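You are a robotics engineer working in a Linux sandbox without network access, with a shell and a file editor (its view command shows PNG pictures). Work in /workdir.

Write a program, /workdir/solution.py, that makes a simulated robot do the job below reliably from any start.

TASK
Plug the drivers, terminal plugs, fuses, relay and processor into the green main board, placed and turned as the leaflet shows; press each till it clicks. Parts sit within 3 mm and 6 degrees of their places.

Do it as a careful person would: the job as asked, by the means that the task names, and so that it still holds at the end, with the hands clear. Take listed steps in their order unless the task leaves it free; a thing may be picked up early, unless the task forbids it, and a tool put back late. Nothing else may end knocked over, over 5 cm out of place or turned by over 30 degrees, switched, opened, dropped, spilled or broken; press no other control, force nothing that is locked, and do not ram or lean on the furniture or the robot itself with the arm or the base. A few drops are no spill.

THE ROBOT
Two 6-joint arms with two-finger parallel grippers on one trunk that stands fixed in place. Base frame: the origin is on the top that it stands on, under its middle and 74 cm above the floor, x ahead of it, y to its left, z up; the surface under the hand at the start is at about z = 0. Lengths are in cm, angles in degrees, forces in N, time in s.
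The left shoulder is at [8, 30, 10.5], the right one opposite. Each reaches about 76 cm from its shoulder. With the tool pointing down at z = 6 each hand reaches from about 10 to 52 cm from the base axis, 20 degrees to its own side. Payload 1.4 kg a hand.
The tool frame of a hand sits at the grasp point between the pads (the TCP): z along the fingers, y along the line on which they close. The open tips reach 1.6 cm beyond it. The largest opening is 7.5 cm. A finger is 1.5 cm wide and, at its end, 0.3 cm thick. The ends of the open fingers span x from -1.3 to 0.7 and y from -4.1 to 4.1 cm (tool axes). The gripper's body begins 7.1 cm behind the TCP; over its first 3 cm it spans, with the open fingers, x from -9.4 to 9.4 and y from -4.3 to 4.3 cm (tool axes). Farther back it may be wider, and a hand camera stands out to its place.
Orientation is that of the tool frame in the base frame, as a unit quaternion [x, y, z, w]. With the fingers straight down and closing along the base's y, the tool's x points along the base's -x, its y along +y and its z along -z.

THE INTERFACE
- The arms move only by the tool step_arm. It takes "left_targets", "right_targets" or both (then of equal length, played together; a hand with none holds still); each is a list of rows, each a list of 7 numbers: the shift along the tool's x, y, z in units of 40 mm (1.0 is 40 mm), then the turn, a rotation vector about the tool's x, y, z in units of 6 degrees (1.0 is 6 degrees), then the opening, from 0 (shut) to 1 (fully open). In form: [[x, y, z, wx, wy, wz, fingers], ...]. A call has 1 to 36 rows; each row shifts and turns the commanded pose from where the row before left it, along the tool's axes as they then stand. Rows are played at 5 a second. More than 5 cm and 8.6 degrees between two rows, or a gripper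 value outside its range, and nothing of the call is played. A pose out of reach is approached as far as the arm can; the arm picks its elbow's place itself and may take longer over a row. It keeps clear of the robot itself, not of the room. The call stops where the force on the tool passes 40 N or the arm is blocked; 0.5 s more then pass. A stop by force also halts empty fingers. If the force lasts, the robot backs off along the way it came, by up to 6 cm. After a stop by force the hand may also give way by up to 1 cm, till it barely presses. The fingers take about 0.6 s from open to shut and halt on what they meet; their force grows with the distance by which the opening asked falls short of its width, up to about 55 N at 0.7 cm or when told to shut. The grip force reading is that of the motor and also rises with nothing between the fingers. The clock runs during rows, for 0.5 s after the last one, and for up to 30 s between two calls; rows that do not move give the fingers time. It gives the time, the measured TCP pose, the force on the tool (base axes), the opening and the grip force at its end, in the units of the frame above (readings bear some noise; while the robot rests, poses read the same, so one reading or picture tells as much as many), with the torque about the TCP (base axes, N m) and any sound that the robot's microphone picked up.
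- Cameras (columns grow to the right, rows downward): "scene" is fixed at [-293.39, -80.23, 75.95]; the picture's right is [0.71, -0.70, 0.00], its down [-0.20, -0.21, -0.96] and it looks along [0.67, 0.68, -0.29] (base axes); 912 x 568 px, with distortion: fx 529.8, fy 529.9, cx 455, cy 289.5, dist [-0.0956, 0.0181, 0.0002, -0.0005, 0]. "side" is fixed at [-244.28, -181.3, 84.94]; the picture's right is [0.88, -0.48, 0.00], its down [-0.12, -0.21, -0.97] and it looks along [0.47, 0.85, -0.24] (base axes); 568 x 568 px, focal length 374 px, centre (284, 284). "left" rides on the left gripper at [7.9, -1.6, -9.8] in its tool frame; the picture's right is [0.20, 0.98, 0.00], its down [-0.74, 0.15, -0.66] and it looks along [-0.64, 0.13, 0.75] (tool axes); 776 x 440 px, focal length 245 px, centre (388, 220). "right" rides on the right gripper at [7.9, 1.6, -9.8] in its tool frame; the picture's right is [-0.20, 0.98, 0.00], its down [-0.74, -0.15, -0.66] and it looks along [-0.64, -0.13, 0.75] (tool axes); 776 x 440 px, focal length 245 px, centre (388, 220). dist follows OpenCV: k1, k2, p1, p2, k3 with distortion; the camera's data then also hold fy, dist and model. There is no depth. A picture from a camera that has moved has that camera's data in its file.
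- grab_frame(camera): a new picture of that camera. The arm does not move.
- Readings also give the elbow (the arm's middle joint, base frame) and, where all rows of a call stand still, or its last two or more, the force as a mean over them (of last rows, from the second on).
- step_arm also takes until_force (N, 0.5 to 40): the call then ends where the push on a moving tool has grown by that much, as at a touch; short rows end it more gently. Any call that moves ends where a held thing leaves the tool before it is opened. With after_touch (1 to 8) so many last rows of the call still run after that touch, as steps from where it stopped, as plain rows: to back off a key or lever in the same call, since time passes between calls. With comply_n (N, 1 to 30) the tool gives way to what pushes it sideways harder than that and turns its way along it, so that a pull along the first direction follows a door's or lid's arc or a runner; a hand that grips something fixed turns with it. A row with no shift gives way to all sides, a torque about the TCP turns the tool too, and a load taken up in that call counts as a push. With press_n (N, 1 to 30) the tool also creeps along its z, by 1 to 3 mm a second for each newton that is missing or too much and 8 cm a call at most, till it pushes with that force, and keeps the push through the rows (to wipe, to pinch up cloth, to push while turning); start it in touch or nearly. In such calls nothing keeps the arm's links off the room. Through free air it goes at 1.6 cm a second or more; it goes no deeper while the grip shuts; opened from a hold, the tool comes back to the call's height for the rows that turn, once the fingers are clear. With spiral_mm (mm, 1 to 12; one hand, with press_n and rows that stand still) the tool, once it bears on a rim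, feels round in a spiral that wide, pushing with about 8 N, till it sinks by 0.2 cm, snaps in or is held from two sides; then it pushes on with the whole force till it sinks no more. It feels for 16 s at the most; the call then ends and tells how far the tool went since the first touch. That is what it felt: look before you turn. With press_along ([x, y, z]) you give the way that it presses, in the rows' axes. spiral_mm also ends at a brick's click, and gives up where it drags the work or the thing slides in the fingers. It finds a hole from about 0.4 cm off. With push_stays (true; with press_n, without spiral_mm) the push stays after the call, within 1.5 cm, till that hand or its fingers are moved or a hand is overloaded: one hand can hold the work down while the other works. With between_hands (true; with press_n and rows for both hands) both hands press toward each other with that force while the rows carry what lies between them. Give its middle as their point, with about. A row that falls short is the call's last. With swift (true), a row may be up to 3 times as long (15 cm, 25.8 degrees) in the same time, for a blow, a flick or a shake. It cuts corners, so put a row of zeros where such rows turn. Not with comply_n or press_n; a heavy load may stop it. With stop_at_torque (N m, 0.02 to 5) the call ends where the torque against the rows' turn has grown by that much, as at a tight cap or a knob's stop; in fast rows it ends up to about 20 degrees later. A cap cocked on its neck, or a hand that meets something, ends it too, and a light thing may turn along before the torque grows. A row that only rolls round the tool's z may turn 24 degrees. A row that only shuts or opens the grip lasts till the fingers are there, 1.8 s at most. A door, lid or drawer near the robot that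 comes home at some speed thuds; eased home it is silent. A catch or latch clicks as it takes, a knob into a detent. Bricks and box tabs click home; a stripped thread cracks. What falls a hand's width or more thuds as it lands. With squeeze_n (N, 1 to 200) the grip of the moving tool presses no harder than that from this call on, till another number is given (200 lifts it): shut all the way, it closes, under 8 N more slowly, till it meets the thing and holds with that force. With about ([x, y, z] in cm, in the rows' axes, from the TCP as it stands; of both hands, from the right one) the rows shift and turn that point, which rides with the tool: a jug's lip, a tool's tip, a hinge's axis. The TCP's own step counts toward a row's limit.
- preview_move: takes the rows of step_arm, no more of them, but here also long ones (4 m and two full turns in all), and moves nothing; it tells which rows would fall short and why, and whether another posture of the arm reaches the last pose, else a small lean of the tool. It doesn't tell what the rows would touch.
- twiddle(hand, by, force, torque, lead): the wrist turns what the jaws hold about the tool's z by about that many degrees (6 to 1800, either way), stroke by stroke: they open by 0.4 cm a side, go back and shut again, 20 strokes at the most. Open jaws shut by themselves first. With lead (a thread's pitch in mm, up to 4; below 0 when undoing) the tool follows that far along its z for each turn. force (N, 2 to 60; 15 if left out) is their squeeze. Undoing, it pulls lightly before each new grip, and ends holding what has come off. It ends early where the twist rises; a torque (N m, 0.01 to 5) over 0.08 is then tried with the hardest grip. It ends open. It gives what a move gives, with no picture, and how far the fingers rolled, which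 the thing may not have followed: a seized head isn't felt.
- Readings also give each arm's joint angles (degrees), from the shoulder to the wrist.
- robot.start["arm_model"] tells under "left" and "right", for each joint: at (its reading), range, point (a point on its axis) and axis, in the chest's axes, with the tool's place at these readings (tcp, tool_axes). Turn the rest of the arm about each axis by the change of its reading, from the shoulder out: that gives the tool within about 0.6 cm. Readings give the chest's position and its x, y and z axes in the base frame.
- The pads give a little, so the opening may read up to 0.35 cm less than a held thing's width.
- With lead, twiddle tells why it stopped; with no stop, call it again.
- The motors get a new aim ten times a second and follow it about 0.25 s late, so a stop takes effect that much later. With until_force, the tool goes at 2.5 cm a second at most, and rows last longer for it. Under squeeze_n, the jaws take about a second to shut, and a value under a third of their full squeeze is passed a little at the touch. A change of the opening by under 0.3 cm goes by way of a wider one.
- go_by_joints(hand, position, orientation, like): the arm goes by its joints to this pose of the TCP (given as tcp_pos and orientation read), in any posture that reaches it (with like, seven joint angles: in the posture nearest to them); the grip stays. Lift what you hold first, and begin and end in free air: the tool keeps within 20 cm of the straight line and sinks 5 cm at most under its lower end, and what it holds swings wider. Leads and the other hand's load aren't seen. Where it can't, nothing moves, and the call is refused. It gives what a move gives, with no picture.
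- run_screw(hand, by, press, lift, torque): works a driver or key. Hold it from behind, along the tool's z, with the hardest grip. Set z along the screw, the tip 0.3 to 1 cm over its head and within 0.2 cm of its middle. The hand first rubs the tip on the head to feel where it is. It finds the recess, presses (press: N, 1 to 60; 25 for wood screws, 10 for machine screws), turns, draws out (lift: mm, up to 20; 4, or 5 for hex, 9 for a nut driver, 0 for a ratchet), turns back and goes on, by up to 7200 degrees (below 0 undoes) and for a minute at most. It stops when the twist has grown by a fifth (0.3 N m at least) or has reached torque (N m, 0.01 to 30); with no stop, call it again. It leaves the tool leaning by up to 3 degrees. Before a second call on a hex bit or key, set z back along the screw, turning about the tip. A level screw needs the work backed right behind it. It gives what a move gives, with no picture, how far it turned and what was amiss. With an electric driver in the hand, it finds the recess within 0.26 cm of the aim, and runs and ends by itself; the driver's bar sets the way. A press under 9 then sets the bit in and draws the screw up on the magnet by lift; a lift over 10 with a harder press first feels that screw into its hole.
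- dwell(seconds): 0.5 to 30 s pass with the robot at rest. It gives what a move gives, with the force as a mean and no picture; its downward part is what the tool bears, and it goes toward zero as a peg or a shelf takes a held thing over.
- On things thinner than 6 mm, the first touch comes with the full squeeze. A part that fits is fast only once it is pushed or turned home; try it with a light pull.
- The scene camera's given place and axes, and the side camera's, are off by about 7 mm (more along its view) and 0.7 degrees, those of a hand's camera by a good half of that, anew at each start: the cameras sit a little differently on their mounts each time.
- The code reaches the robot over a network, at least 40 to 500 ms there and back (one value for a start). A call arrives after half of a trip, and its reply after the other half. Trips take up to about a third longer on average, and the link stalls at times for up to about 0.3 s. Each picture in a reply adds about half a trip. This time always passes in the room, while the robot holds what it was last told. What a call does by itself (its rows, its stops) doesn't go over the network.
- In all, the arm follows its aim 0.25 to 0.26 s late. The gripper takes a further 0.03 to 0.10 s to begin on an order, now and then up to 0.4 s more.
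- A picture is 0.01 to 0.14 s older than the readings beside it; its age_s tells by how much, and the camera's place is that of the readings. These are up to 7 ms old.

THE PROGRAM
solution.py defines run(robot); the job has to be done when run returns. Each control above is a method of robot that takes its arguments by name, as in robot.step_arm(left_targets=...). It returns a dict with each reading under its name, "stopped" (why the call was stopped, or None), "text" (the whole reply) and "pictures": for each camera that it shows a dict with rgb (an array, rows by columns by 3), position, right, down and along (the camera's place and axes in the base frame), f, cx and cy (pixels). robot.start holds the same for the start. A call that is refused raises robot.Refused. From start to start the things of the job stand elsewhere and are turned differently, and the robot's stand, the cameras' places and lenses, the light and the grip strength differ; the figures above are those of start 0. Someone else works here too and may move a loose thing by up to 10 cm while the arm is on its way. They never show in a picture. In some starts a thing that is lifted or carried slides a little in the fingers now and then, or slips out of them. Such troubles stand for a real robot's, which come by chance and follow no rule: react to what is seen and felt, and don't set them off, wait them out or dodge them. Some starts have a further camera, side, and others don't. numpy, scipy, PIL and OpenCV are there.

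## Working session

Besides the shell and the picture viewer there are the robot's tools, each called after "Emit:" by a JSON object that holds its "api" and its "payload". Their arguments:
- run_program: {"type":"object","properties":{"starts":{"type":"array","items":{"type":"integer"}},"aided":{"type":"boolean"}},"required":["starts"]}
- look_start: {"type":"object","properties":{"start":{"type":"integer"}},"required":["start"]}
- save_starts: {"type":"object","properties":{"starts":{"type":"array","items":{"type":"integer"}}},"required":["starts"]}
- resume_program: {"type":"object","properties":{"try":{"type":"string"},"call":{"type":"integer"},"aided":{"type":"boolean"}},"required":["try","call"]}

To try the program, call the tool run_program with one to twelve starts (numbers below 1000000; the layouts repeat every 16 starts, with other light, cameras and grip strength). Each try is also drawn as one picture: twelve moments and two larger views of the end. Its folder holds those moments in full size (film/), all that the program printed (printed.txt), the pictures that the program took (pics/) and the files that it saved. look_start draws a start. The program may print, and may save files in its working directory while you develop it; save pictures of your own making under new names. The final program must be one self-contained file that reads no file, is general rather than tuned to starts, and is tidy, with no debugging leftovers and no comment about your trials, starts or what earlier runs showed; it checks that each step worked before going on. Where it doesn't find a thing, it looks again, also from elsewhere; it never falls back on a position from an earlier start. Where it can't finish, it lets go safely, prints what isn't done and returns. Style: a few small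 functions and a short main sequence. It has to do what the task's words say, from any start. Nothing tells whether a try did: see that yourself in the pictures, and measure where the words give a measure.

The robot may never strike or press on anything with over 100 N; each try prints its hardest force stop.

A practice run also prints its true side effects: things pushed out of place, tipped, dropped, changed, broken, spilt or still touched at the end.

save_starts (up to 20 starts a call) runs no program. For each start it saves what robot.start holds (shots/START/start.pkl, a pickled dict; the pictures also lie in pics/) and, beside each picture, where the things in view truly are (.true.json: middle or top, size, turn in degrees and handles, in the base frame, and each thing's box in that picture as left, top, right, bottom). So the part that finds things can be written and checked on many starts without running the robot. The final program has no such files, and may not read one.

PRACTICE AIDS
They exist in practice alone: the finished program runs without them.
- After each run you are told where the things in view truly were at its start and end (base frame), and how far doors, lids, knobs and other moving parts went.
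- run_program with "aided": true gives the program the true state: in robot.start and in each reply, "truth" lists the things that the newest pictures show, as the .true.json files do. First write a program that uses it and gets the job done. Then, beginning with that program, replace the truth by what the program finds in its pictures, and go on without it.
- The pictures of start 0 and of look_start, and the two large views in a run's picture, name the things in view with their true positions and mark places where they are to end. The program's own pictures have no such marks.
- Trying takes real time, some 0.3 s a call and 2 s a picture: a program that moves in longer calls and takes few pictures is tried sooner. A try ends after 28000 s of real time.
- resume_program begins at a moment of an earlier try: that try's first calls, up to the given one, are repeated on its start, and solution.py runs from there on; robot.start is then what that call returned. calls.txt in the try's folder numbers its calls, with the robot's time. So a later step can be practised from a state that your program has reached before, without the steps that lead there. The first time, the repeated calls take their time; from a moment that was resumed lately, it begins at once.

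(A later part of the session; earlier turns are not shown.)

```bash
cd /workdir && cat src/s5_plan.py src/s6_scene.py
```

```text
# ---------------------------------------------------------------- getting about

class Relief:
    """The height of whatever stands on the table."""
    CELL, CORNER, SHAPE = .2, np.array([-30, -110]), (1100, 650)

    def __init__(self, things):
        heights = np.zeros(self.SHAPE, np.float32)
        blocks = [block for thing in things for block in thing.corners]
        for block in sorted(blocks, key=lambda block: block[:, 2].max()):
            outline = np.int32(np.rint((block[:, :2] - self.CORNER) / self.CELL))
            cv2.fillConvexPoly(heights, cv2.convexHull(outline), block[:, 2].max())
        self.fine, self.medium, self.coarse = (grow(heights, radius) for radius in (1, 4, 11))

    def room(self, points, heights):
        return points[..., 2] - sample(heights, (points[..., :2] - self.CORNER) / self.CELL)

    def headroom(self, arm, q):
        """How far the hand is above the height at which it may travel, over parts not yet seen too."""
        load = [carry(arm.tool(q), arm.held.corners[:3].reshape(-1, 3))] if arm.held else []
        points = np.concatenate([*arm.outline(arm.tool(q), max(arm.opening, arm.width())), *load], -2)
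        return np.minimum(self.room(points, self.coarse) - 1.5, points[..., 2] - 5.5).min(-1)


def raised(arm, q, height, outward=0.):
    """The postures that put the tool above these, leaning outward no more than its reach demands."""
    turn = spin('z', -arm.side * q[:, 0])
    pose = turn @ shift(outward, 0, height) @ inverse(turn) @ arm.tool(q)
    pivot = shift(*pose[:, :3, 3].T) @ turn
    options = pivot @ spin('y', -np.arange(0, 90, 2.)[:, None]) @ inverse(pivot) @ pose
    best = np.minimum(arm.leeway(options), 0).argmax(0)
    return np.clip(arm.posture(options[best, np.arange(len(q))]), JOINT_LOW, JOINT_HIGH)


def travel(arm, relief, goal, extra=0.):
    """Goes up, across and down to a posture."""
    line = np.linspace(arm.solve(arm.aim), goal, 21)
    route, detour = line, np.zeros((2, len(line)))
    for _ in range(3):
        detour -= np.minimum([relief.headroom(arm, route) - extra, arm.elbow_room(route, max(arm.opening, arm.width())) - 2], 0)
        route = raised(arm, line, maximum_filter(detour[0], 3), detour[1])
    if arm.adrift:
        arm.follow(route[:1])
        arm.anchor()
    arm.follow(route[:1], route[1:], [goal])


@cache
def lookouts(arm):
    """Many postures, with the first joint at zero, in which the camera looks down at the table."""
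    q = CHANCE.uniform(JOINT_LOW + 4, JOINT_HIGH - 4, (250000, 6)) * [0, 1, 1, 1, 1, 1]
    q = q[(np.abs(q[:, 1:4].sum(1) - 165) < 55) & (np.abs(q[:, 4] - 90) < 50)]
    tool = arm.links(q)[5]
    return q[(tool[:, 2, 3] > 7) & (tool[:, 2, 3] < 28) & (tool[:, 0, 3] > 22)]


def effort(arm, q):
    """About how many seconds the way to these postures takes."""
    now, then = arm.links(arm.solve(arm.aim))[5], arm.links(q)[5]
    return np.maximum(distance(now, then) / 20, np.linalg.norm(q - arm.solve(arm.aim), axis=-1) / 45)


def first_clear(arm, relief, q, cost, radius=90.):
    """The cheapest of these postures that keeps clear of things and within the radius of the arm's foot."""
    for batch in np.array_split(q[np.argsort(cost)], len(q) // 200 + 1):
        extent = np.linalg.norm(arm.outline(arm.tool(batch), arm.opening)[1][..., :2] - arm.foot[:2], axis=-1).max(-1)
        clear = (relief.headroom(arm, batch) > 0) & (arm.elbow_room(batch, arm.opening) > 3) & (extent < radius)
        if clear.any():
            return batch[clear.argmax()]
    raise Setback('there is no place to look from')


def vantage(arm, relief, points, away, earlier, radius):
    """A posture that shows the points from about that far above, and otherwise than the earlier shots did."""
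    middle = points.mean(0)
    q = np.tile(lookouts(arm), (3, 1))
    q[:, 0] = -arm.side * heading(middle - arm.foot) + CHANCE.normal(0, 20, len(q))
    camera = arm.tool(q) @ arm.mount()
    ray = camera[:, :3, 3] - middle
    useful = (np.abs(q[:, 0]) < 115) & (np.linalg.norm(ray, axis=1) < away + 15)
    q, camera, ray = q[useful], camera[useful], ray[useful]
    shown = sample(open_view(arm.mount(), arm.opening, 14), project(carry(inverse(camera), points))).mean(1)
    cost = np.abs(np.linalg.norm(ray, axis=1) - away) / 2 + 25 * np.maximum(.78 - unit(ray)[:, 2], 0) - 25 * shown + effort(arm, q)
    for shot in earlier:
        alike = 16 * np.maximum(unit(ray) @ unit(shot.camera[:3, 3] - middle) - .55, 0)
        cost += alike / len(earlier) + 8 * np.exp(-np.linalg.norm((q - shot.joints) * [1, 1, 1, 1, 1, .5], axis=1) / 50)
    return first_clear(arm, relief, q, cost, radius)


def overview(arm, relief, earlier, radius):
    """A posture that shows much of what the earlier shots left out of the arm's range."""
    points = np.stack(combinations(np.arange(-6, 82, 4.), np.arange(-20, 76, 4.) * arm.side, [1]), -1)
    points = points[np.linalg.norm(points - arm.foot, axis=1) < 74]
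    view = open_view(arm.mount(), arm.opening, 14)
    seen = sum((np.minimum(sharpness(shot.camera, view, points), 1) for shot in earlier), np.zeros(len(points)))
    q = CHANCE.permutation(lookouts(arm))[:3000]
    q[:, 0] = CHANCE.uniform(-60, 90, len(q))
    gain = np.minimum(sharpness(arm.tool(q) @ arm.mount(), view, points), 1) @ np.exp(-2 * seen)
    return first_clear(arm, relief, q, -gain / (effort(arm, q) + 8), radius)


# ---------------------------------------------------------------- choosing grips

IMPOSSIBLE, RISKY, DETOUR, FINGERTIP = 100, 24, 14, 1.6
SIDES = np.array([*spin('z', np.arange(0, 360, 90)), *spin('x', np.array([90, -90]))])


def hindrance(arm, relief, poses, opening):
    """What speaks against each of these tool poses: little room, or joints near their stops."""
    leeway = arm.leeway(poses)
    cost = .3 * np.maximum(10 - leeway, 0) + 3 * IMPOSSIBLE * (leeway < 0) + 3 * IMPOSSIBLE * (poses[:, 2, 2] > -.4)
    for mishap in arm.mishaps:
        cost += 12 * np.exp(-angle_between(poses, mishap) / 25) * (distance(poses, mishap) < 7)
    able = cost < IMPOSSIBLE
    opening = np.resize(opening, len(poses))[able]
    tips, hand = arm.outline(poses[able], opening)
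    elbow_room = arm.elbow_room(arm.posture(poses[able]), opening)
    room = np.min([relief.room(tips, relief.fine).min(1), relief.room(hand, relief.medium).min(1), elbow_room], 0)
    cost[able] += (np.where(room < 0, IMPOSSIBLE - 30 * room, 0) + 4 * np.clip(-relief.room(tips, relief.medium).min(1), 0, 1)
                   + 2 * np.clip(1.2 - relief.room(hand, relief.coarse).min(1), 0, 2) + 5 * np.maximum(2 - elbow_room, 0) ** 2)
    return cost


def pinch(kind, choices):
    """For rows of side, pitch, lean, twist, depth, offset and slack: the tool's pose in the part's frame,
    the opening to come with, the width gripped, and what speaks against such a grip."""
    side, pitch, lean, twist, depth, offset, slack = choices.T
    frames, middle, model = SIDES[np.int32(side)], body_middle(kind), MODELS[kind]
    half = np.r_[model[0, 3:5], middle[2] - TONGUE]
    turns, axes = frames @ spin('y', pitch) @ DOWN @ spin('x', lean) @ spin('z', twist), np.abs(frames[:, :3, 1])
    poses = shift(*(middle - axes * [0, 0, TONGUE / 2]).T) @ turns @ shift(offset, 0, depth - FINGERTIP)
    width = axes @ (2 * half + [0, 0, TONGUE])
    pads = carry(poses, width[:, None, None] * [(0, -.5, 0), (0, .5, 0)] + [0, 0, FINGERTIP - .3])
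    overlap = (half - np.abs(pads - middle) + 9 * axes[:, None]).min((1, 2))
    opening = 2 * (np.abs(carry(inverse(poses), corners(model[:10]).reshape(-1, 3))[..., 1]).max(1) + slack)
    cost = ((lean ** 2 + twist ** 2) / 60 + 3 * np.abs(offset) + 2 * np.abs(.7 - depth) + 5 * np.abs(1.1 - slack)
            + 25 * np.maximum(.35 - overlap, 0) + 3 * axes[:, 2] + IMPOSSIBLE * ((overlap < 0) | (slack < .35)))
    return poses, np.minimum(opening, FULL_OPENING), width, cost


def seating_cost(arm, relief, seats, grips, width, margin):
    """What speaks against plugging a part in, for each seat and each grip; a steep view of it is best."""
    low = carry(grips, finger_points(3)[:, :2].reshape(-1, 3))[..., 2].min(1)
    able = (low > TONGUE + margin) & (np.abs(grips[:, :2, 1]).max(1) > .995) & (grips[:, 2, 2] < -.45)
    cost = np.full((len(seats), len(grips)), 3. * IMPOSSIBLE)
    slant = 5 * (1 - unit((grips[able] @ arm.mount())[:, :3, 3])[:, 2]) + 4 * (1 + grips[able, 2, 2])
    cost[:, able] = [hindrance(arm, relief, seat @ grips[able], np.resize(width, len(grips))[able] + 1) + slant for seat in seats]
    return cost


def square_choices():
    return np.stack(combinations(range(6), np.arange(-180, 180, 3), [0], [0], np.arange(-.3, .8, .15), [0], [.6, 1.1]), 1)


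def onward_cost(arm, relief, seats, grips, width):
    """What is left to do with each of these grips: to plug the part in, to stand it up, or to turn it further."""
    from_top = np.degrees(np.arccos(np.clip(-grips[:, 2, 2], -1, 1)))
    hand = np.array([(-9.5, 0, -5.2), carry(arm.mount(), [(0, -1, -2.2)])[0]])
    unfit_to_stand = carry(grips, hand)[..., 2].min(1) < .25
    return np.minimum(seating_cost(arm, relief, seats, grips, width, .4).min(0),
                      DETOUR * (1 + unfit_to_stand + (from_top > 141)) + from_top / 30)


def plan_grip(arm, relief, cleared, part, seats):
    """The best grip on a part: its whole cost, its risk, the tool's pose and the opening. Cleared is the relief
    without the part. If no square grip will do, skewed ones are bred from the least bad."""
    choices = square_choices()
    for spread in (1, .7, .5, .3, .2, .1, 0):
        grips, opening, width, risk = pinch(part.kind, choices)
        poses = part.pose @ grips
        risk += np.maximum(hindrance(arm, relief, poses, opening), hindrance(arm, cleared, poses, width))
        cost = risk + onward_cost(arm, cleared, seats, grips, width) + 3 * DETOUR * (risk > RISKY)
        ranked = np.argsort(cost)
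        best = ranked[0]
        if not spread or (spread == 1 and risk[best] < RISKY):
            log('grip', cost[best], risk[best], choices[best], 'tilt', np.degrees(np.arccos(-poses[best, 2, 2])), arm.posture(poses[best]).round())
            return cost[best], risk[best], poses[best], opening[best]
        choices = np.repeat(choices[ranked[:int(20 + 200 * spread ** 3)]], int(24 / spread ** .5), 0)
        choices[1:] += CHANCE.normal(0, spread, choices[1:].shape) * [0, 10, 18, 18, .4, .4, .3]


def free_spots(arm, relief, things, count=5):
    """Bare places within easy reach that lie among the things, and so on the table."""
    places = CHART[::2, ::2].reshape(-1, 3)
    edges = ConvexHull(np.vstack([thing.corners.reshape(-1, 3)[:, :2] for thing in things])).equations
    room = sample(cv2.distanceTransform(np.uint8(relief.fine == 0), cv2.DIST_L2, 5), (places[:, :2] - relief.CORNER) / relief.CELL) * relief.CELL
    room = np.minimum(room, 2 - (places[:, :2] @ edges[:, :2].T + edges[:, 2]).max(1))
    value = np.minimum(room, 7) + 5 * np.minimum(room, 4) - np.maximum(np.abs(np.linalg.norm((places - arm.foot)[:, :2], axis=1) - 36) - 6, 0) / 3
    value -= np.linalg.norm(places - arm.tool()[:3, 3], axis=1) / 40
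    for _ in range(count):
        spot = places[value.argmax()]
        yield spot
        value[np.linalg.norm(places - spot, axis=1) < 7] = -np.inf


def plan_rest(arm, relief, held, spots, seats):
    """The pose in which to lay a held part down so that it can then be gripped well."""
    turns = (spin('z', np.arange(0, 360, 15)[:, None]) @ upended(rests(held.kind)) @ shift(*-body_middle(held.kind))).reshape(-1, 4, 4)
    turns = shift(z=-carry(turns, corners(held.boxes).reshape(-1, 3))[..., 2].min(1)) @ turns
    poses = np.vstack([shift(*spot) @ turns for spot in spots])
    cost = hindrance(arm, relief, poses @ inverse(held.pose), arm.width() + 2) + 4 * (1 - poses[:, 2, 2])
    grips, opening, width, then = pinch(held.kind, square_choices()[1::2])
    then += onward_cost(arm, relief, seats, grips, width)
    best = np.argsort(cost)[:80]
    cost = cost[best] + [(then + hindrance(arm, relief, pose @ grips, opening)).min() for pose in poses[best]]
    log('rest', cost.min(), 'up', poses[best[cost.argmin()], 2, :3], poses[best[cost.argmin()], :2, 3], arm.posture(poses[best[cost.argmin()]] @ inverse(held.pose)).round())
    return poses[best[cost.argmin()]]


def plan_drag(arm, cleared, part):
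    """The tool's poses between which shut fingers, behind a part or on it, drag it to where it is easier to grip."""
    ways, floor = spin('z', np.arange(0, 360, 15))[:, :3, 0], part.corners[..., 2].min()
    swept = part.corners[0] * [1, 1, 0] + [0, 0, floor] + ways[:, None] * np.arange(1, 4.)[:, None, None, None]
    way = ways[np.argmin((np.linalg.norm((part.middle + 3 * ways - arm.foot)[:, :2], axis=1) - 36) ** 2 / 60
                         - 8 * np.clip(cleared.room(swept, cleared.fine), -1, 0).mean(0).sum(1)
                         - np.clip(cleared.room(swept[-1], cleared.medium), -1, 0).sum(1) / 2)]
    on_top = part.middle + [0, 0, (part.size / 2 / (np.abs(part.pose[2, :3]) + 1e-6)).min() - .3]
    behind = np.r_[part.middle[:2], floor + .45] + way * (((part.corners - part.middle) @ way).min() - 1)
    tilt, lean, roll = combinations(np.arange(-66, 40, 3), np.arange(-30, 31, 10), np.arange(-110, 111, 10))
    turns = spin('z', heading(part.middle - arm.foot)) @ spin('y', tilt) @ spin('x', lean) @ spin('z', roll) @ DOWN
    starts = np.vstack([shift(*tip) @ turns @ shift(z=-FINGERTIP) for tip in (behind, on_top)])
    cost = (hindrance(arm, cleared, starts, 0.) + hindrance(arm, cleared, shift(*4 * way) @ starts, 0.) + 4 * starts[:, 2, 2]
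            + np.r_[hindrance(arm, Relief([part]), starts[:len(turns)], 0.) / 10, np.full(len(turns), 20)])
    log('drag', cost.min(), 'on top', cost.argmin() // len(turns), arm.posture(starts[cost.argmin()]).round(), way)
    return starts[cost.argmin()], shift(*4 * way) @ starts[cost.argmin()]


# ---------------------------------------------------------------- keeping track of the table

def calibrate(arm, sights):
    """Sets the arm's errors so that all sights (a shot, the board's pose before its camera) put the board in
    one level place. Gives that place and the misfit of each sight."""
    q, seen = np.array([shot.joints for shot, _ in sights]), np.array([pose for _, pose in sights])
    middles = [shift(*BOARD_POINTS[sample(shot.open, project(carry(pose, BOARD_POINTS))) > 0].mean(0)) for shot, pose in sights]
    first = levelled(sights[-1][0].camera @ seen[-1])

    def misfits(values):
        arm.errors = USUAL_ERRORS + values[3:] * ERROR_SPREAD
        board = first @ shift(*values[:2]) @ spin('z', values[2])
        gaps = [gap(board @ middle, pose @ middle) for pose, middle in zip(arm.tool(q) @ arm.mount() @ seen, middles)]
        return board, np.array(gaps) / np.repeat([.06, .18], 3)

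    best = least_squares(lambda values: np.r_[misfits(values)[1].ravel(), values], np.zeros(27), loss='soft_l1', f_scale=2)
    board, gaps = misfits(best.x)
    return board, np.abs(gaps).max(1)


def first_glimpse(arm):
    """Where this hand's picture at the start suggests the board to be, and how strongly."""
    return locate([Shot(arm, arm.robot.start['pictures'][arm.name])], BOARD_MARKS)


def find_board(shot, board, others=()):
    """The board as this picture shows it, where it was or anywhere else; None if it does not."""
    for anywhere in (False, True):
        pose = locate([shot], BOARD_MARKS)[0] if anywhere else board.pose
        found = fit([shot], replace(board, pose=pose), (6, 5, 4, 3, 2, 2, 1.5, 1, 1, .6, .6), others, fine=1)
        if found.share > .35:
            return found
    return None


def find_trays(shots):
    trays, pose = [], None
    for _ in range(2):
        pose, score = locate(shots, TRAY_MARKS, shun=pose)
        if score > .2:
            views = sharpest(shots, carry(pose, [point for _, point, _ in TRAY_MARKS]), 3)
            trays.append(max((fit(views, Thing(kind, pose @ spin('z', turn)), (4, 3, 2, 1, 1), fine=1, stiffness=(0, 0, 1e9, 1e9, 1e9, 0))
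                              for kind in ('tray A', 'tray B') for turn in (0, 180)), key=lambda tray: tray.cover))
    return trays


class Bench:
    """The working arm, and what is known of the things before it."""

    def __init__(self, arm, idle):
        self.arm, self.white, self.board = arm, None, Thing('main board', first_glimpse(arm)[0])
        self.body = [Thing('trunk', np.eye(4)), Thing('idle arm', levelled(idle.links(idle.joints())[0]))]
        self.leaflets, self.trays, self.loose, self.empty, self.lost_at = [], [], [], list(SOCKETS), None

    def things(self, without=None):
        return [thing for thing in (*self.body, self.board, *self.trays, *self.loose) if thing and thing is not without]

    def relief(self, without=None):
        return Relief(self.leaflets + self.things(without))

    def seats(self, socket):
        """The poses that a part may have in this socket; drivers and fuses fit either way round."""
        kind, x, y = socket
        return self.board.pose @ shift(x, y, SEAT) @ spin('z', np.array([0, 180] if kind.endswith(('driver', 'fuse')) else [0]))

    def snap(self):
        return Shot(self.arm, self.arm.robot.grab_frame(camera=self.arm.name)['pictures'][self.arm.name], self.white)

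    def look_around(self, earlier, count):
        """Adds pictures of the whole table; till the leaflet is found the arm keeps near its foot."""
        shots, relief = list(earlier), self.relief()
        for _ in range(count):
            travel(self.arm, relief, overview(self.arm, relief, shots, 58 if self.leaflets else 42), 1)
            shots.append(self.snap())
        return shots

    def look_at(self, points, away, earlier=()):
        relief, radius = self.relief(), np.linalg.norm((points.mean(0) - self.arm.foot)[:2]) + 5
        travel(self.arm, relief, vantage(self.arm, relief, points, away, earlier, max(radius, 52) if self.leaflets else 45), .5)
        return self.snap()

    def sight_board(self, earlier=()):
        """Looks for the board till a picture shows it well; gives that picture."""
        shots = list(earlier)
        for attempt in range(9):
            shots = self.look_around(shots, 1) if attempt % 3 == 2 else [*shots, self.look_at(carry(self.board.pose, BOARD_POINTS), 22, shots)]
            board = find_board(shots[-1], self.board)
            self.board.pose = board.pose if board else locate(shots[-1:], BOARD_MARKS)[0]
            if board:
                return shots[-1]
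        raise Setback('the main board is not in sight')

    def calibrate(self):
        """Looks at the board in many postures till the sights agree; gives their pictures."""
        sights = []
        for _ in range(30):
            shot = self.sight_board([shot for shot, _ in sights])
            sights.append((shot, inverse(shot.camera) @ self.board.pose))
            self.board.pose, misfits = calibrate(self.arm, sights)
            log('calibrate', misfits, shot.joints.round())
            while misfits.max() > 6 and len(sights) > 1:
                sights = [sight for sight, misfit in zip(sights[1:], misfits[1:]) if misfit < misfits.max()] or sights[-1:]
                self.board.pose, misfits = calibrate(self.arm, sights)
            if len(sights) == 10:
                return [shot for shot, _ in sights]
        raise Setback('the sights of the main board do not agree')

    def survey(self):
        """Calibrates the arm on the main board, then finds everything else."""
        shots = self.calibrate()
        self.white = table_grey(shots)
        for shot in shots:
            shot.white = self.white
            shot.place()
        shots = self.look_around(shots, 2)
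        self.find_leaflet(shots)
        self.resurvey(shots, 5)

    def find_leaflet(self, shots):
        pose, score = locate(shots, LEAFLET_MARKS, 2)
        log('leaflet', score, gap(np.eye(4), pose))
        if score > .18:
            self.leaflets = [Thing('leaflet', pose)]

    def resurvey(self, earlier=(), count=10):
        shots = self.look_around(earlier, count)
        self.find_leaflet(shots)
        self.trays = find_trays(shots)
        self.take_stock(shots, self.arm.foot, 82)

    def inspect(self, point, radius, count=2):
        """Looks closely at what lies round a point."""
        shots = []
        for _ in range(count):
            shots.append(self.look_at(around(point, radius / 2), radius + 7, shots))
        self.take_stock(shots, point, radius)

    def take_stock(self, shots, centre, radius):
        """Finds afresh the loose parts that these pictures show within a circle."""
        def inside(points):
            return (np.linalg.norm((points - centre)[..., :2], axis=-1) < radius) & (
                sum(sample(1 - grow(1 - shot.open, 10), shot.pixels(points)) for shot in shots) > 0)

        self.loose = [part for part in self.loose if not inside(part.middle[None])[0]]
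        tall = Relief(self.body + self.leaflets)
        for kind, wanted in Counter(kind for kind, _, _ in self.empty).items():
            untried, chart, found = inside(CHART + [0, 0, 1.4]) & (tall.room(CHART, tall.fine) > -1.2) & (CHART[..., 0] > -8), None, 0
            for _ in range(wanted + 4):
                chart = hints(shots, self.things(), kind) if chart is None else chart
                if found == wanted or (chart * untried).max() < .04:
                    break
                point = CHART.reshape(-1, 3)[(chart * untried).argmax()] + [0, 0, 1.4]
                part = recognise(sharpest(shots, around(point, 1.5), 3), self.things(), kind, point)
                log('stock', kind, (chart * untried).max(), point, self.is_new(part), describe(self, part))
                if self.is_new(part):
                    self.loose.append(part)
                    chart, found = None, found + 1
                else:
                    untried &= np.linalg.norm((CHART - point)[..., :2], axis=-1) > 2.5
            surplus = [part for part in self.loose if part.kind == kind][:-wanted]
            self.loose = [part for part in self.loose if part not in surplus]

    def is_new(self, part):
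        """Whether a match is good, could lie there, and is not a part already known."""
        share, cover = dict(processor=(.5, 0), relay=(.55, .08)).get(part.kind, (.3, .08))
        known = [other.middle for other in self.loose] + [Thing(socket[0], self.seats(socket)[0]).middle for socket in SOCKETS if socket not in self.empty]
        return (part.share > share and part.cover > cover and -2 < part.corners[..., 2].min() < 5.5
                and all(np.linalg.norm(part.middle - middle) > 1 for middle in known))
```

```bash
cd /workdir && cat src/s7_job.py src/dev.py build.py lg.py pv.py lib.py exp/order.py
```

```text
# ---------------------------------------------------------------- handling a part

EMPTY = .3


def grounded(part, relief):
    """The part exactly at rest on the table or a tray, if it nearly is so."""
    ups = rests(part.kind) @ part.pose[:3, :3].T
    tilt = np.degrees(np.cross(ups[ups[:, 2].argmax()], (0, 0, 1)))
    level = replace(part, pose=shift(*part.middle) @ from_vector(np.r_[0, 0, 0, tilt]) @ shift(*-part.middle) @ part.pose)
    rise = min(part.middle[2] - relief.room(part.middle[None], relief.fine)[0], 1) - level.corners[..., 2].min()
    if np.linalg.norm(tilt) < 8 and abs(rise) < .5:
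        return replace(level, pose=shift(z=rise) @ level.pose)
    return replace(part, pose=shift(z=max(-part.corners[..., 2].min(), 0)) @ part.pose)


def squared(held):
    """The part turned and shifted as flat jaws do it."""
    axis = np.abs(held.pose[1, :3]).argmax()
    tilt = np.degrees(np.arcsin(np.cross(held.pose[:3, axis] * np.sign(held.pose[1, axis]), (0, 1, 0))))
    return Thing(held.kind, shift(*held.middle * [1, 0, 1]) @ from_vector(np.r_[0, 0, 0, tilt]) @ shift(*-held.middle) @ held.pose)


def in_fingers(shot, held, firmness):
    """How the part sits in the tool frame. One picture tells little about its distance, so that is kept firmly."""
    view, along_view = copy(shot), spin('y', 38)
    view.camera = along_view @ shot.arm.mount()
    seen = fit([view], Thing(held.kind, along_view @ squared(held).pose), (4, 3, 2, 1.5, 1, 1, .7, .7),
               stiffness=(2, 60, firmness, 1, firmness / 3000, 1))
    return replace(seen, pose=inverse(along_view) @ seen.pose)


def check_hold(bench, shot):
    """Follows the held part if it is new in the fingers, or has slid there."""
    arm, held = bench.arm, bench.arm.held
    seen = in_fingers(shot, held, 40)
    moved = np.linalg.norm(np.cross(seen.middle - held.middle, arm.mount()[:3, 2]))
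    log('hold', gap(held.pose, seen.pose), 'moved', moved, 'share', seen.share, 'width', arm.width())
    if held.share and moved < .07 and angle_between(seen.pose, held.pose) < 4 and seen.share > .5 * held.share:
        return
    if held.share or moved > .3 or seen.share < .45:
        tool = arm.tool(shot.joints)
        anew = recognise([shot], bench.things(), held.kind, carry(tool, [held.middle])[0])
        seen = max((in_fingers(shot, start, 8) for start in (seen, replace(anew, pose=inverse(tool) @ anew.pose))),
                   key=lambda part: part.share - angle_between(part.pose, held.pose) / 1500)
        log('hold anew', gap(held.pose, seen.pose), seen.share)
    arm.held = seen


def lift(arm, height):
    arm.follow(raised(arm, np.tile(arm.joints(), (4, 1)), np.linspace(.25, 1, 4) * height), stride=1.5)


def hover(bench, pose, height=3.5):
    travel(bench.arm, bench.relief(), raised(bench.arm, bench.arm.posture(pose)[None], height)[0])


def lower(arm, pose, height=.3):
    arm.follow(raised(arm, np.tile(arm.posture(pose), (4, 1)), np.array([3, 2, 1, height])), stride=1.)


def last_look(bench, part):
    """The part as the hand sees it from just above."""
    seen = fit([bench.snap().facing(part.middle)], Thing(part.kind, part.pose), (4, 3, 2, 1.5, 1, 1, .7), bench.things(part),
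               stiffness=(1, 1, 30, .1, .1, .02))
    log('last look', gap(part.pose, seen.pose), describe(bench, seen))
    if merit(seen) < .4 * merit(part) or distance(seen.pose, part.pose) > 1.2:
        bench.lost_at = part.middle
        raise Setback('the part is no longer where it was')
    return seen


def pick(bench, part, pose, opening):
    arm = bench.arm
    arm.opening = opening
    hover(bench, pose)
    seen = last_look(bench, part)
    pose = shift(*(seen.middle - part.middle)) @ pose
    lower(arm, pose)
    arm.settle(pose, .15)
    log('at grip', gap(pose, arm.tool()))
    if distance(pose, arm.tool()) > .7:
        raise Setback('something is in the way of the fingers')
    arm.held = squared(Thing(part.kind, inverse(arm.tool()) @ seen.pose))
    bench.loose.remove(part)
    arm.grip(0)
    lift(arm, 5)
    if arm.width() < EMPTY:
        raise Setback('the fingers missed the part')
    check_hold(bench, bench.snap())


def drag(bench, part):
    arm = bench.arm
    start, end = plan_drag(arm, bench.relief(part), part)
    arm.opening = 0
    hover(bench, start)
    lower(arm, start, 0)
    arm.slide(end, .5)
    lift(arm, 4)
    part.pose = shift(*gap(start, end)[:3] / 2) @ part.pose


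def search(bench, kind):
    """Looks for a part that has gone astray: where it was lost, all over the table, then closely on the board."""
    def missing():
        return len(bench.loose) < len(bench.empty)

    if bench.lost_at is not None:
        bench.inspect(np.r_[bench.lost_at[:2], 1.5], 13, 3)
        bench.lost_at = None
    if not any(part.kind == kind for part in bench.loose):
        bench.resurvey([bench.sight_board()])
        for x in (-9, 0, 9):
            if missing():
                bench.inspect(carry(bench.board.pose, [(x, 0, 2)])[0], 11)


def fetch(bench, socket):
    """Takes the handiest part for a socket, or else drags it to a better place."""
    def plan(part):
        cleared = bench.relief(part)
        part.pose = grounded(part, cleared).pose
        return plan_grip(bench.arm, bench.relief(), cleared, part, bench.seats(socket))

    def suitable():
        parts = [part for part in bench.loose if part.kind == socket[0]]
        if not parts:
            raise Setback(f'no {socket[0]} is in sight')
        return parts

    bench.arm.opening = FULL_OPENING
    search(bench, socket[0])
    bench.lost_at = min(suitable(), key=lambda part: plan(part)[0]).middle
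    bench.inspect(bench.lost_at, 7)
    part = min(suitable(), key=lambda part: np.linalg.norm(part.middle - bench.lost_at))
    if np.linalg.norm(part.middle - bench.lost_at) > 5:
        raise Setback('the part is no longer where it was')
    bench.lost_at = None
    _, risk, pose, opening = plan(part)
    if risk > RISKY:
        drag(bench, part)
    else:
        pick(bench, part, pose, opening)


def let_go(arm, slack):
    arm.grip(arm.width() + slack)
    arm.held = None
    lift(arm, 4)


def lay_down(bench, socket):
    arm, relief = bench.arm, bench.relief()
    pose = plan_rest(arm, relief, arm.held, free_spots(arm, relief, bench.things()), bench.seats(socket))
    hover(bench, pose @ inverse(arm.held.pose))
    planned = arm.held
    check_hold(bench, bench.snap())
    if angle_between(planned.pose, arm.held.pose) > 8:
        raise Setback('the part has turned in the fingers')
    part, target = Thing(arm.held.kind, pose), pose @ inverse(arm.held.pose)
    lower(arm, target, .5)
    arm.settle(shift(z=.1) @ target, .3)
    let_go(arm, 2)
    bench.loose.append(part)
    log('laid', describe(bench, part))


# ---------------------------------------------------------------- plugging a part in

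def best_seat(bench, socket):
    """The pose, in the board's frame, in which the held part can be plugged in; None if there is none."""
    arm, seats = bench.arm, bench.seats(socket)
    cost = seating_cost(arm, bench.relief(), seats, inverse(arm.held.pose)[None], arm.width(), .15)[:, 0]
    square = any(-.25 < width - arm.width() < .5 for width in np.ptp(arm.held.corners[[0, 2 % len(arm.held.boxes)], :, 1], axis=1))
    log('seat', cost, square)
    return inverse(bench.board.pose) @ seats[cost.argmin()] if square and cost.min() < 30 else None


def sight_socket(bench, place):
    """From one picture of both: the tool's pose with the part seated, and how far the part is from its seat."""
    arm, shot = bench.arm, bench.snap()
    check_hold(bench, shot)
    part = replace(arm.held, pose=arm.tool(shot.joints) @ arm.held.pose)
    board = find_board(shot, bench.board, [part])
    if not board or distance(board.pose @ place, bench.board.pose @ place) > 1.5:
        bench.sight_board()
        raise Setback('the main board has moved')
    log('sight', gap(place, inverse(board.pose) @ part.pose), board.share, describe(bench, replace(part, pose=bench.board.pose @ inverse(board.pose) @ part.pose)).split('|')[-1])
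    return board.pose @ place @ inverse(arm.held.pose), gap(board.pose @ place, part.pose)[:3]


def line_up(bench, place):
    """Brings the part's tongue just over its socket."""
    seated, off = sight_socket(bench, place)
    for _ in range(3):
        bench.arm.settle(shift(z=TONGUE + .45) @ seated, .12)
        seated, off = sight_socket(bench, place)
        if np.linalg.norm(off[:2]) < .15:
            break
    return seated, off


def press(arm, off, radius):
    """Sets the tongue on the socket, circles till it has found the mouth, and presses till the part clicks."""
    clicks, touching = arm.clicks, shift(*([0, 0, .25] - off)) @ arm.aim
    radii = np.r_[np.linspace(.3, radius, int(18 * radius)), .4, 0]
    arm.play([*shift(z=[.7, .35, 0]) @ touching, *shift(*radii * spin('z', 52 * np.arange(len(radii)))[:, :2, 0].T) @ touching])
    for depth in np.arange(0, 7, 1.2):
        if arm.clicks == clicks and arm.push() < 24:
            arm.play(shift(z=-depth - np.array([.4, .8, 1.2])) @ touching)
            log('press', depth + 1.2, arm.push())
    return arm.clicks > clicks


def plug_in(bench, socket, place):
    arm = bench.arm
    hover(bench, bench.board.pose @ place @ inverse(arm.held.pose))
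    for radius in (.8, 1.1, 1.3):
        seated, off = line_up(bench, place)
        clicked = press(arm, off, radius)
        home = sight_socket(bench, place)[1][2] < (.45 if clicked else .15)
        arm.slide(seated, 2)
        if home:
            let_go(arm, 1.2)
            return check_seat(bench, socket)
        lift(arm, 1.5)
    raise Setback('the part does not click')


def check_seat(bench, socket):
    """Counts a socket as filled if pictures from above show the part in it, turned the right way."""
    kind, x, y = socket
    bench.arm.opening, shots, votes = FULL_OPENING, [], 0
    turns = spin('z', np.arange(0, 360 // len(bench.seats(socket)), 90 if kind == 'relay' else 180))
    part = Thing(kind, bench.seats(socket)[0])
    bench.loose.append(part)
    for _ in range(3):
        shots.append(bench.look_at(around(part.middle, 2), 13, shots))
        board = find_board(shots[-1], bench.board, [part]) or bench.board
        seat = board.pose @ shift(x, y, SEAT)
        fits = [fit([shots[-1].facing(part.middle)], Thing(kind, seat @ turn), (1.5, 1, .7, .7), [board], stiffness=(20, 20, 20, .1, .1, .1)) for turn in turns]
        log('check', [(round(f.share, 2), round(f.cover, 2)) for f in fits], gap(seat, fits[0].pose), describe(bench, part).split('|')[-1])
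        votes += np.array([seen.share * (distance(seen.pose, seat) < .3) for seen in fits])
        if votes[0] > max([.3 * len(shots), *(votes[1:] + .03 * (3 - len(shots)))]):
            bench.loose.remove(part)
            bench.empty.remove(socket)
            bench.board.boxes = np.vstack([bench.board.boxes, part.boxes + [x, y, SEAT, x, y, SEAT, 0]])
            return
    part.pose = part.pose @ turns[votes.argmax()]
    raise Setback('the part does not sit right')


# ---------------------------------------------------------------- the job

def recover(bench):
    """Notes where a step failed and whether the part is still in the fingers."""
    arm = bench.arm
    arm.mishaps.append(arm.tool())
    if arm.held:
        arm.grip(0)
        if arm.width() < EMPTY:
            arm.held, bench.lost_at = None, arm.tool()[:3, 3]


def fill(bench, socket):
    """Works on one socket till its part is in, or too many steps have failed."""
    arm, setbacks, shaken = bench.arm, 0, False
    arm.mishaps = []
    for _ in range(24):
        try:
            log(checkpoint(bench), socket)
            if shaken:
                shaken = False
                recover(bench)
            if not arm.held:
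                fetch(bench, socket)
            elif arm.held.kind == socket[0] and (place := best_seat(bench, socket)) is not None:
                plug_in(bench, socket, place)
            else:
                lay_down(bench, socket)
        except (Setback, arm.robot.Refused) as setback:
            log('SETBACK', setback)
            shaken = True
        if socket not in bench.empty:
            return


def assemble(bench):
    for _ in range(2):
        for socket in list(bench.empty):
            fill(bench, socket)
    print('Not done:', bench.empty, bench.arm.reply['t'])


def run(robot):
    idle, arm = sorted((Arm(robot, name) for name in ('left', 'right')), key=lambda arm: first_glimpse(arm)[1])
    idle.follow(raised(idle, idle.joints()[None], 0, min(0, 21 - np.linalg.norm((idle.aim[:3, 3] - idle.foot)[:2]))))
    bench = Bench(arm, idle)
    bench.survey()
    assemble(bench)

import pickle, time, traceback, builtins
np.set_printoptions(precision=2,suppress=True,linewidth=200)
TRUTH={};REC=[];LOG=[]
def log(*a):
    LOG.append(f'[{len(REC)+BASE}] '+' '.join(str(np.round(x,2)) if isinstance(x,(float,np.floating)) else str(x) for x in a))
    open('log.txt','a').write(LOG[-1]+'\n')
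T0=time.time();LIMIT=globals().get('LIMIT',4200)
NAMES={'driver':'motor driver','plug':'terminal plug','fuse':'plug-in fuse','relay':'power relay','processor':'processor module'}
def describe(bench,part):
    s=f'{part.kind} at {part.middle} r {np.linalg.norm((part.middle-bench.arm.foot)[:2]):.0f} up {part.pose[2,:3]} yaw {heading(part.pose[:3,0]):.0f} sh {part.share:.2f} cv {part.cover:.2f}'
    T=[t for t in TRUTH.get('all',[]) if t['name']==NAMES[part.kind.split()[-1]]]
    if T and 'board' in TRUTH:
        b=TRUTH['board'];P=Thing(part.kind,shift(*b['centre'][:2])@spin('z',b['yaw'])@inverse(bench.board.pose)@part.pose);t=min(T[::-1],key=lambda t:np.linalg.norm(P.middle-t['centre']))
        per=180 if ' ' in part.kind else 360
        s+=f" | d {P.middle-t['centre']} tilt {np.degrees(np.arccos(P.pose[2,2])):.0f}/{t['tilt']} dyaw {(heading(P.pose[:3,0])-t['yaw']+per/2)%per-per/2:.0f}"
    return s
def note(tr):
    TRUTH['now']=tr;TRUTH['all']=(TRUTH.get('all',[])+tr)[-400:]
    for t in tr:
        if 'main' in t['name']: TRUTH['board']=t
class Recorder:
    def __init__(s,robot):
        s.robot=robot;s.start=robot.start;s.Refused=robot.Refused
    def __getattr__(s,name):
        def call(**kw):
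            if time.time()-T0>LIMIT: raise TimeoutError('dev limit')
            try: r=getattr(s.robot,name)(**kw)
            except s.Refused as e:
                REC.append((name,kw,{'refused':str(e)}));log('REFUSED',name,e);raise
            c={k:v for k,v in r.items() if k!='pictures'}
            c['pictures']={k:{a:b for a,b in p.items() if a!='rgb'} for k,p in r['pictures'].items()}
            REC.append((name,kw,c))
            if r.get('truth'): note(r['truth'])
            extra=[l for l in r['text'].splitlines() if not l.startswith(('t:','left_','right_','chest','taken','left joints','right joints','stops so far'))]
            if extra: log('SAYS',' | '.join(extra))
            return r
        return call
STATES={}
def checkpoint(bench,**extra):
    a=bench.arm;pack=lambda T:[(t.kind,t.pose,t.share,t.cover,0.,t.boxes) for t in T]
    STATES[len(REC)+BASE]=pickle.dumps(dict(arm={k:v for k,v in vars(a).items() if k not in('robot','reply','held')},held=pack([a.held])[0] if a.held else None,lost=bench.lost_at,reply={k:v for k,v in a.reply.items() if k!='pictures'},white=bench.white,empty=bench.empty,
        lists={k:pack(getattr(bench,k)) for k in('body','leaflets','trays','loose')},board=pack([bench.board])[0],truth=TRUTH,extra=extra,chance=CHANCE.bit_generator.state))
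    return f'checkpoint {len(REC)+BASE} t={a.reply["t"]}'
def restore(robot,blob):
    d=pickle.loads(blob);a=Arm.__new__(Arm);vars(a).update(d['arm']);a.robot=robot;a.reply=d['reply'];b=Bench.__new__(Bench);b.arm=a;b.white=d['white'];b.empty=d['empty'];b.board=Thing(*d['board'])
    for k,v in d['lists'].items(): setattr(b,k,[Thing(*t[:4]) for t in v])
    a.held=Thing(*d['held'][:4]) if d.get('held') else None;b.lost_at=d.get('lost');vars(a).setdefault('clicks',0);vars(a).setdefault('mishaps',[])
    TRUTH.update(d['truth']);lookouts(a);CHANCE.bit_generator.state=d['chance'];return b,d['extra']
BASE=globals().get('BASE',0)
_run=run
def run(robot):
    t=time.time()
    try: _run(Recorder(robot))
    except Exception: log(traceback.format_exc());print(LOG[-1][-30:] if "dev limit" in LOG[-1] else LOG[-1][-400:])
    finally:
        st={k:v for k,v in robot.start.items() if k!='pictures'};st['pictures']={k:{a:b for a,b in p.items() if a!='rgb'} for k,p in robot.start['pictures'].items()}
        pickle.dump((st,REC),open('rec.pkl','wb'));pickle.dump(STATES,open('states.pkl','wb'));open('log.txt','w').write('\n'.join(LOG)+'\n')
        print('real %.0f s, cpu %.0f s'%(time.time()-t,time.process_time()))
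#!/usr/bin/env python3
"""build.py [final | exp/file.py ... | RUN:CALL]: dev builds append the recording harness; RUN:CALL embeds a checkpoint as STATE"""
import sys,glob,pickle
a=sys.argv[1:]
s=''.join(open(f).read() for f in sorted(glob.glob('/workdir/src/s[0-9]_*.py')))
def piece(f):
    if ':' not in f: return open(f).read()
    run,call=f.split(':');return f"\nBASE={call}\nSTATE={pickle.load(open(f'/workdir/runs/{run}/states.pkl','rb'))[int(call)]!r}\n"
if a==['final']: s=''.join(l for l in s.splitlines(True) if not l.lstrip().startswith('log('))
else: s+='\n'+''.join(map(piece,a))+open('/workdir/src/dev.py').read()
open('/workdir/solution.py','w').write(s);compile(s,'solution.py','exec');print(len(s.splitlines()),'lines')
#!/usr/bin/env python3
"""lg.py RUN [from [to]] [+regex | -regex]: compact log"""
import sys,re
a=sys.argv[2:];N=[int(x) for x in a if x.isdigit()]+[0,10**9][sum(x.isdigit() for x in a):];inc=[x[1:] for x in a if x[0]=='+'];exc=[x[1:] for x in a if x[0]=='-']
last=None
L=open(f'/workdir/runs/{sys.argv[1].replace("_","_start") if "start" not in sys.argv[1] else sys.argv[1]}/log.txt').read().splitlines()
for i,l in enumerate(L):
    m=re.match(r'\[(\d+)\] (.*)',l)
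    if not m: 
        if N[0]<=n<=N[1] and 'Error' in l: print(l)
        continue
    n,t=int(m[1]),m[2]
    if not N[0]<=n<=N[1] or (inc and not any(re.search(x,t) for x in inc)) or any(re.search(x,t) for x in exc): continue
    t=re.sub(r'np.float\d+\(([^)]*)\)',r'\1',t);t=re.sub(r'(\.\d\d)\d+',r'\1',t);t=re.sub(r'(\d\d)\.\d*',r'\1',t);t=re.sub(r'\b0\.(\d)',r'.\1',t);t=re.sub(r'\.(?=[ \]])','',t);t=re.sub(r' +',' ',t).replace('[ ','[').replace(' ]',']').replace('-0 ','0 ').replace('checkpoint','CP')
    print(('' if n==last else f'{n} ')+t[:170]);last=n
#!/usr/bin/env python3
"""pv.py cols RUN:call[z],call.. ...: montage of hand pictures (turned upright); z = zoom on the fingers"""
import sys,glob,pickle,cv2,numpy as np
ims=[]
for a in sys.argv[2:]:
    run,calls=a.split(':');d='/workdir/runs/'+run.replace('_','_start');st,R=pickle.load(open(d+'/rec.pkl','rb'));G=[i+1 for i,(n,k,r) in enumerate(R) if n=='grab_frame']
    src=open(d+'/solution.py').read();base=int(src.split('\nBASE=')[1].split()[0]) if src.count('\nBASE=')>1 else 0
    F=[f for f in sorted(glob.glob(d+'/pics/*.png'),key=lambda f:int(f.split('/')[-1].split('_')[0])) if '/000_' not in f][-len(G):];G=G[:len(F)]
    for c in calls.split(','):
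        i=np.abs(np.array(G)+base-int(c.rstrip('z'))).argmin();im=cv2.imread(F[i])
        im=cv2.resize(im[150:275,278:498] if 'z' in c else im,(388,220),interpolation=cv2.INTER_CUBIC if 'z' in c else cv2.INTER_AREA)[::-1,::-1];im=np.uint8(255*(im/255)**.7)
        cv2.putText(im,f'{run}:{G[i]+base}',(3,12),0,.45,(255,255,0),1);ims.append(im)
n=int(sys.argv[1]);ims+=[ims[0]*0]*(-len(ims)%n)
cv2.imwrite('/workdir/pics/a.png',np.vstack([np.hstack(ims[i:i+n]) for i in range(0,len(ims),n)]))
import glob,pickle,time,sys,json,re,os
exec(compile(''.join(open(f).read() for f in sorted(glob.glob('/workdir/src/s[0-9]_*.py'))),'/workdir/solution.py','exec'))
_d=open('/workdir/src/dev.py').read();TRUTH={};exec(_d[_d.index('NAMES='):_d.index('class Recorder')])
np.set_printoptions(precision=2,suppress=True,linewidth=200)
from types import SimpleNamespace as NS
def log(*a): print(*[np.round(x,2) if isinstance(x,(float,np.floating)) else x for x in a])
def mkarm(name,s=0): return Arm(NS(start=pickle.load(open(f'/workdir/shots/{s}/start.pkl','rb'))),name)
def sub(p,a,b):
    s=open(p).read();assert s.count(a)==1,(p,a,s.count(a));open(p,'w').write(s.replace(a,b))
def load(run):
    """arm, shots (with .truth, .call, .tag)"""
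    d=glob.glob(f'/workdir/runs/{run}')[0];st,R=pickle.load(open(d+'/rec.pkl','rb'))
    G=[(i+1,r) for i,(n,k,r) in enumerate(R) if n=='grab_frame'];h=list(G[-1][1]['pictures'])[0]
    arm=Arm(NS(start=st),h);F=[f for f in sorted(glob.glob(d+'/pics/*.png'),key=lambda f:int(f.split('/')[-1].split('_')[0])) if '/000_' not in f];S=[]
    tags=dict(pickle.load(open(d+'/tags.pkl','rb'))[1]) if os.path.exists(d+'/tags.pkl') else {}
    if os.path.exists(d+'/errors.npy'): arm.errors=np.load(d+'/errors.npy')
    for (i,r),f in zip(G,F):
        arm.reply=next((c for n,k,c in R[i-1::-1] if h+'_grip_width' in c),st)
        s=Shot(arm,dict(r['pictures'][h],rgb=cv2.imread(f)[...,::-1].copy()),(150,150,150));s.truth=r.get('truth');s.call=i;s.tag=tags.get(i);s.file=f;S.append(s)
    w=table_grey(S[:5])
    for s in S: s.white=w
    return arm,S
RUNS=['008_start1']+[f'010_start{s}' for s in(0,4,6,7,12,13)]
def wire(shot,things,col=(255,255,0),k=1,im=None):
    im=cv2.resize(shot.rgb,None,fx=k,fy=k,interpolation=cv2.INTER_CUBIC) if im is None else im
    f=render(things,shot.camera,FRAME,k)[1];e=(f!=np.roll(f,1,0))|(f!=np.roll(f,1,1));im[e]=col;return im
def montage(ims,cols,name='a',size=None):
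    if size: ims=[cv2.resize(i,size,interpolation=cv2.INTER_AREA) for i in ims]
    ims=list(ims)+[ims[0]*0]*(-len(ims)%cols)
    cv2.imwrite(f'/workdir/pics/{name}.png',np.vstack([np.hstack(ims[i:i+cols]) for i in range(0,len(ims),cols)])[...,::-1])


LIMIT=1500
def assemble(bench):
    for i in (12,14,15,13,6,9,0,1,7,10):
        fill(bench,SOCKETS[i])
```

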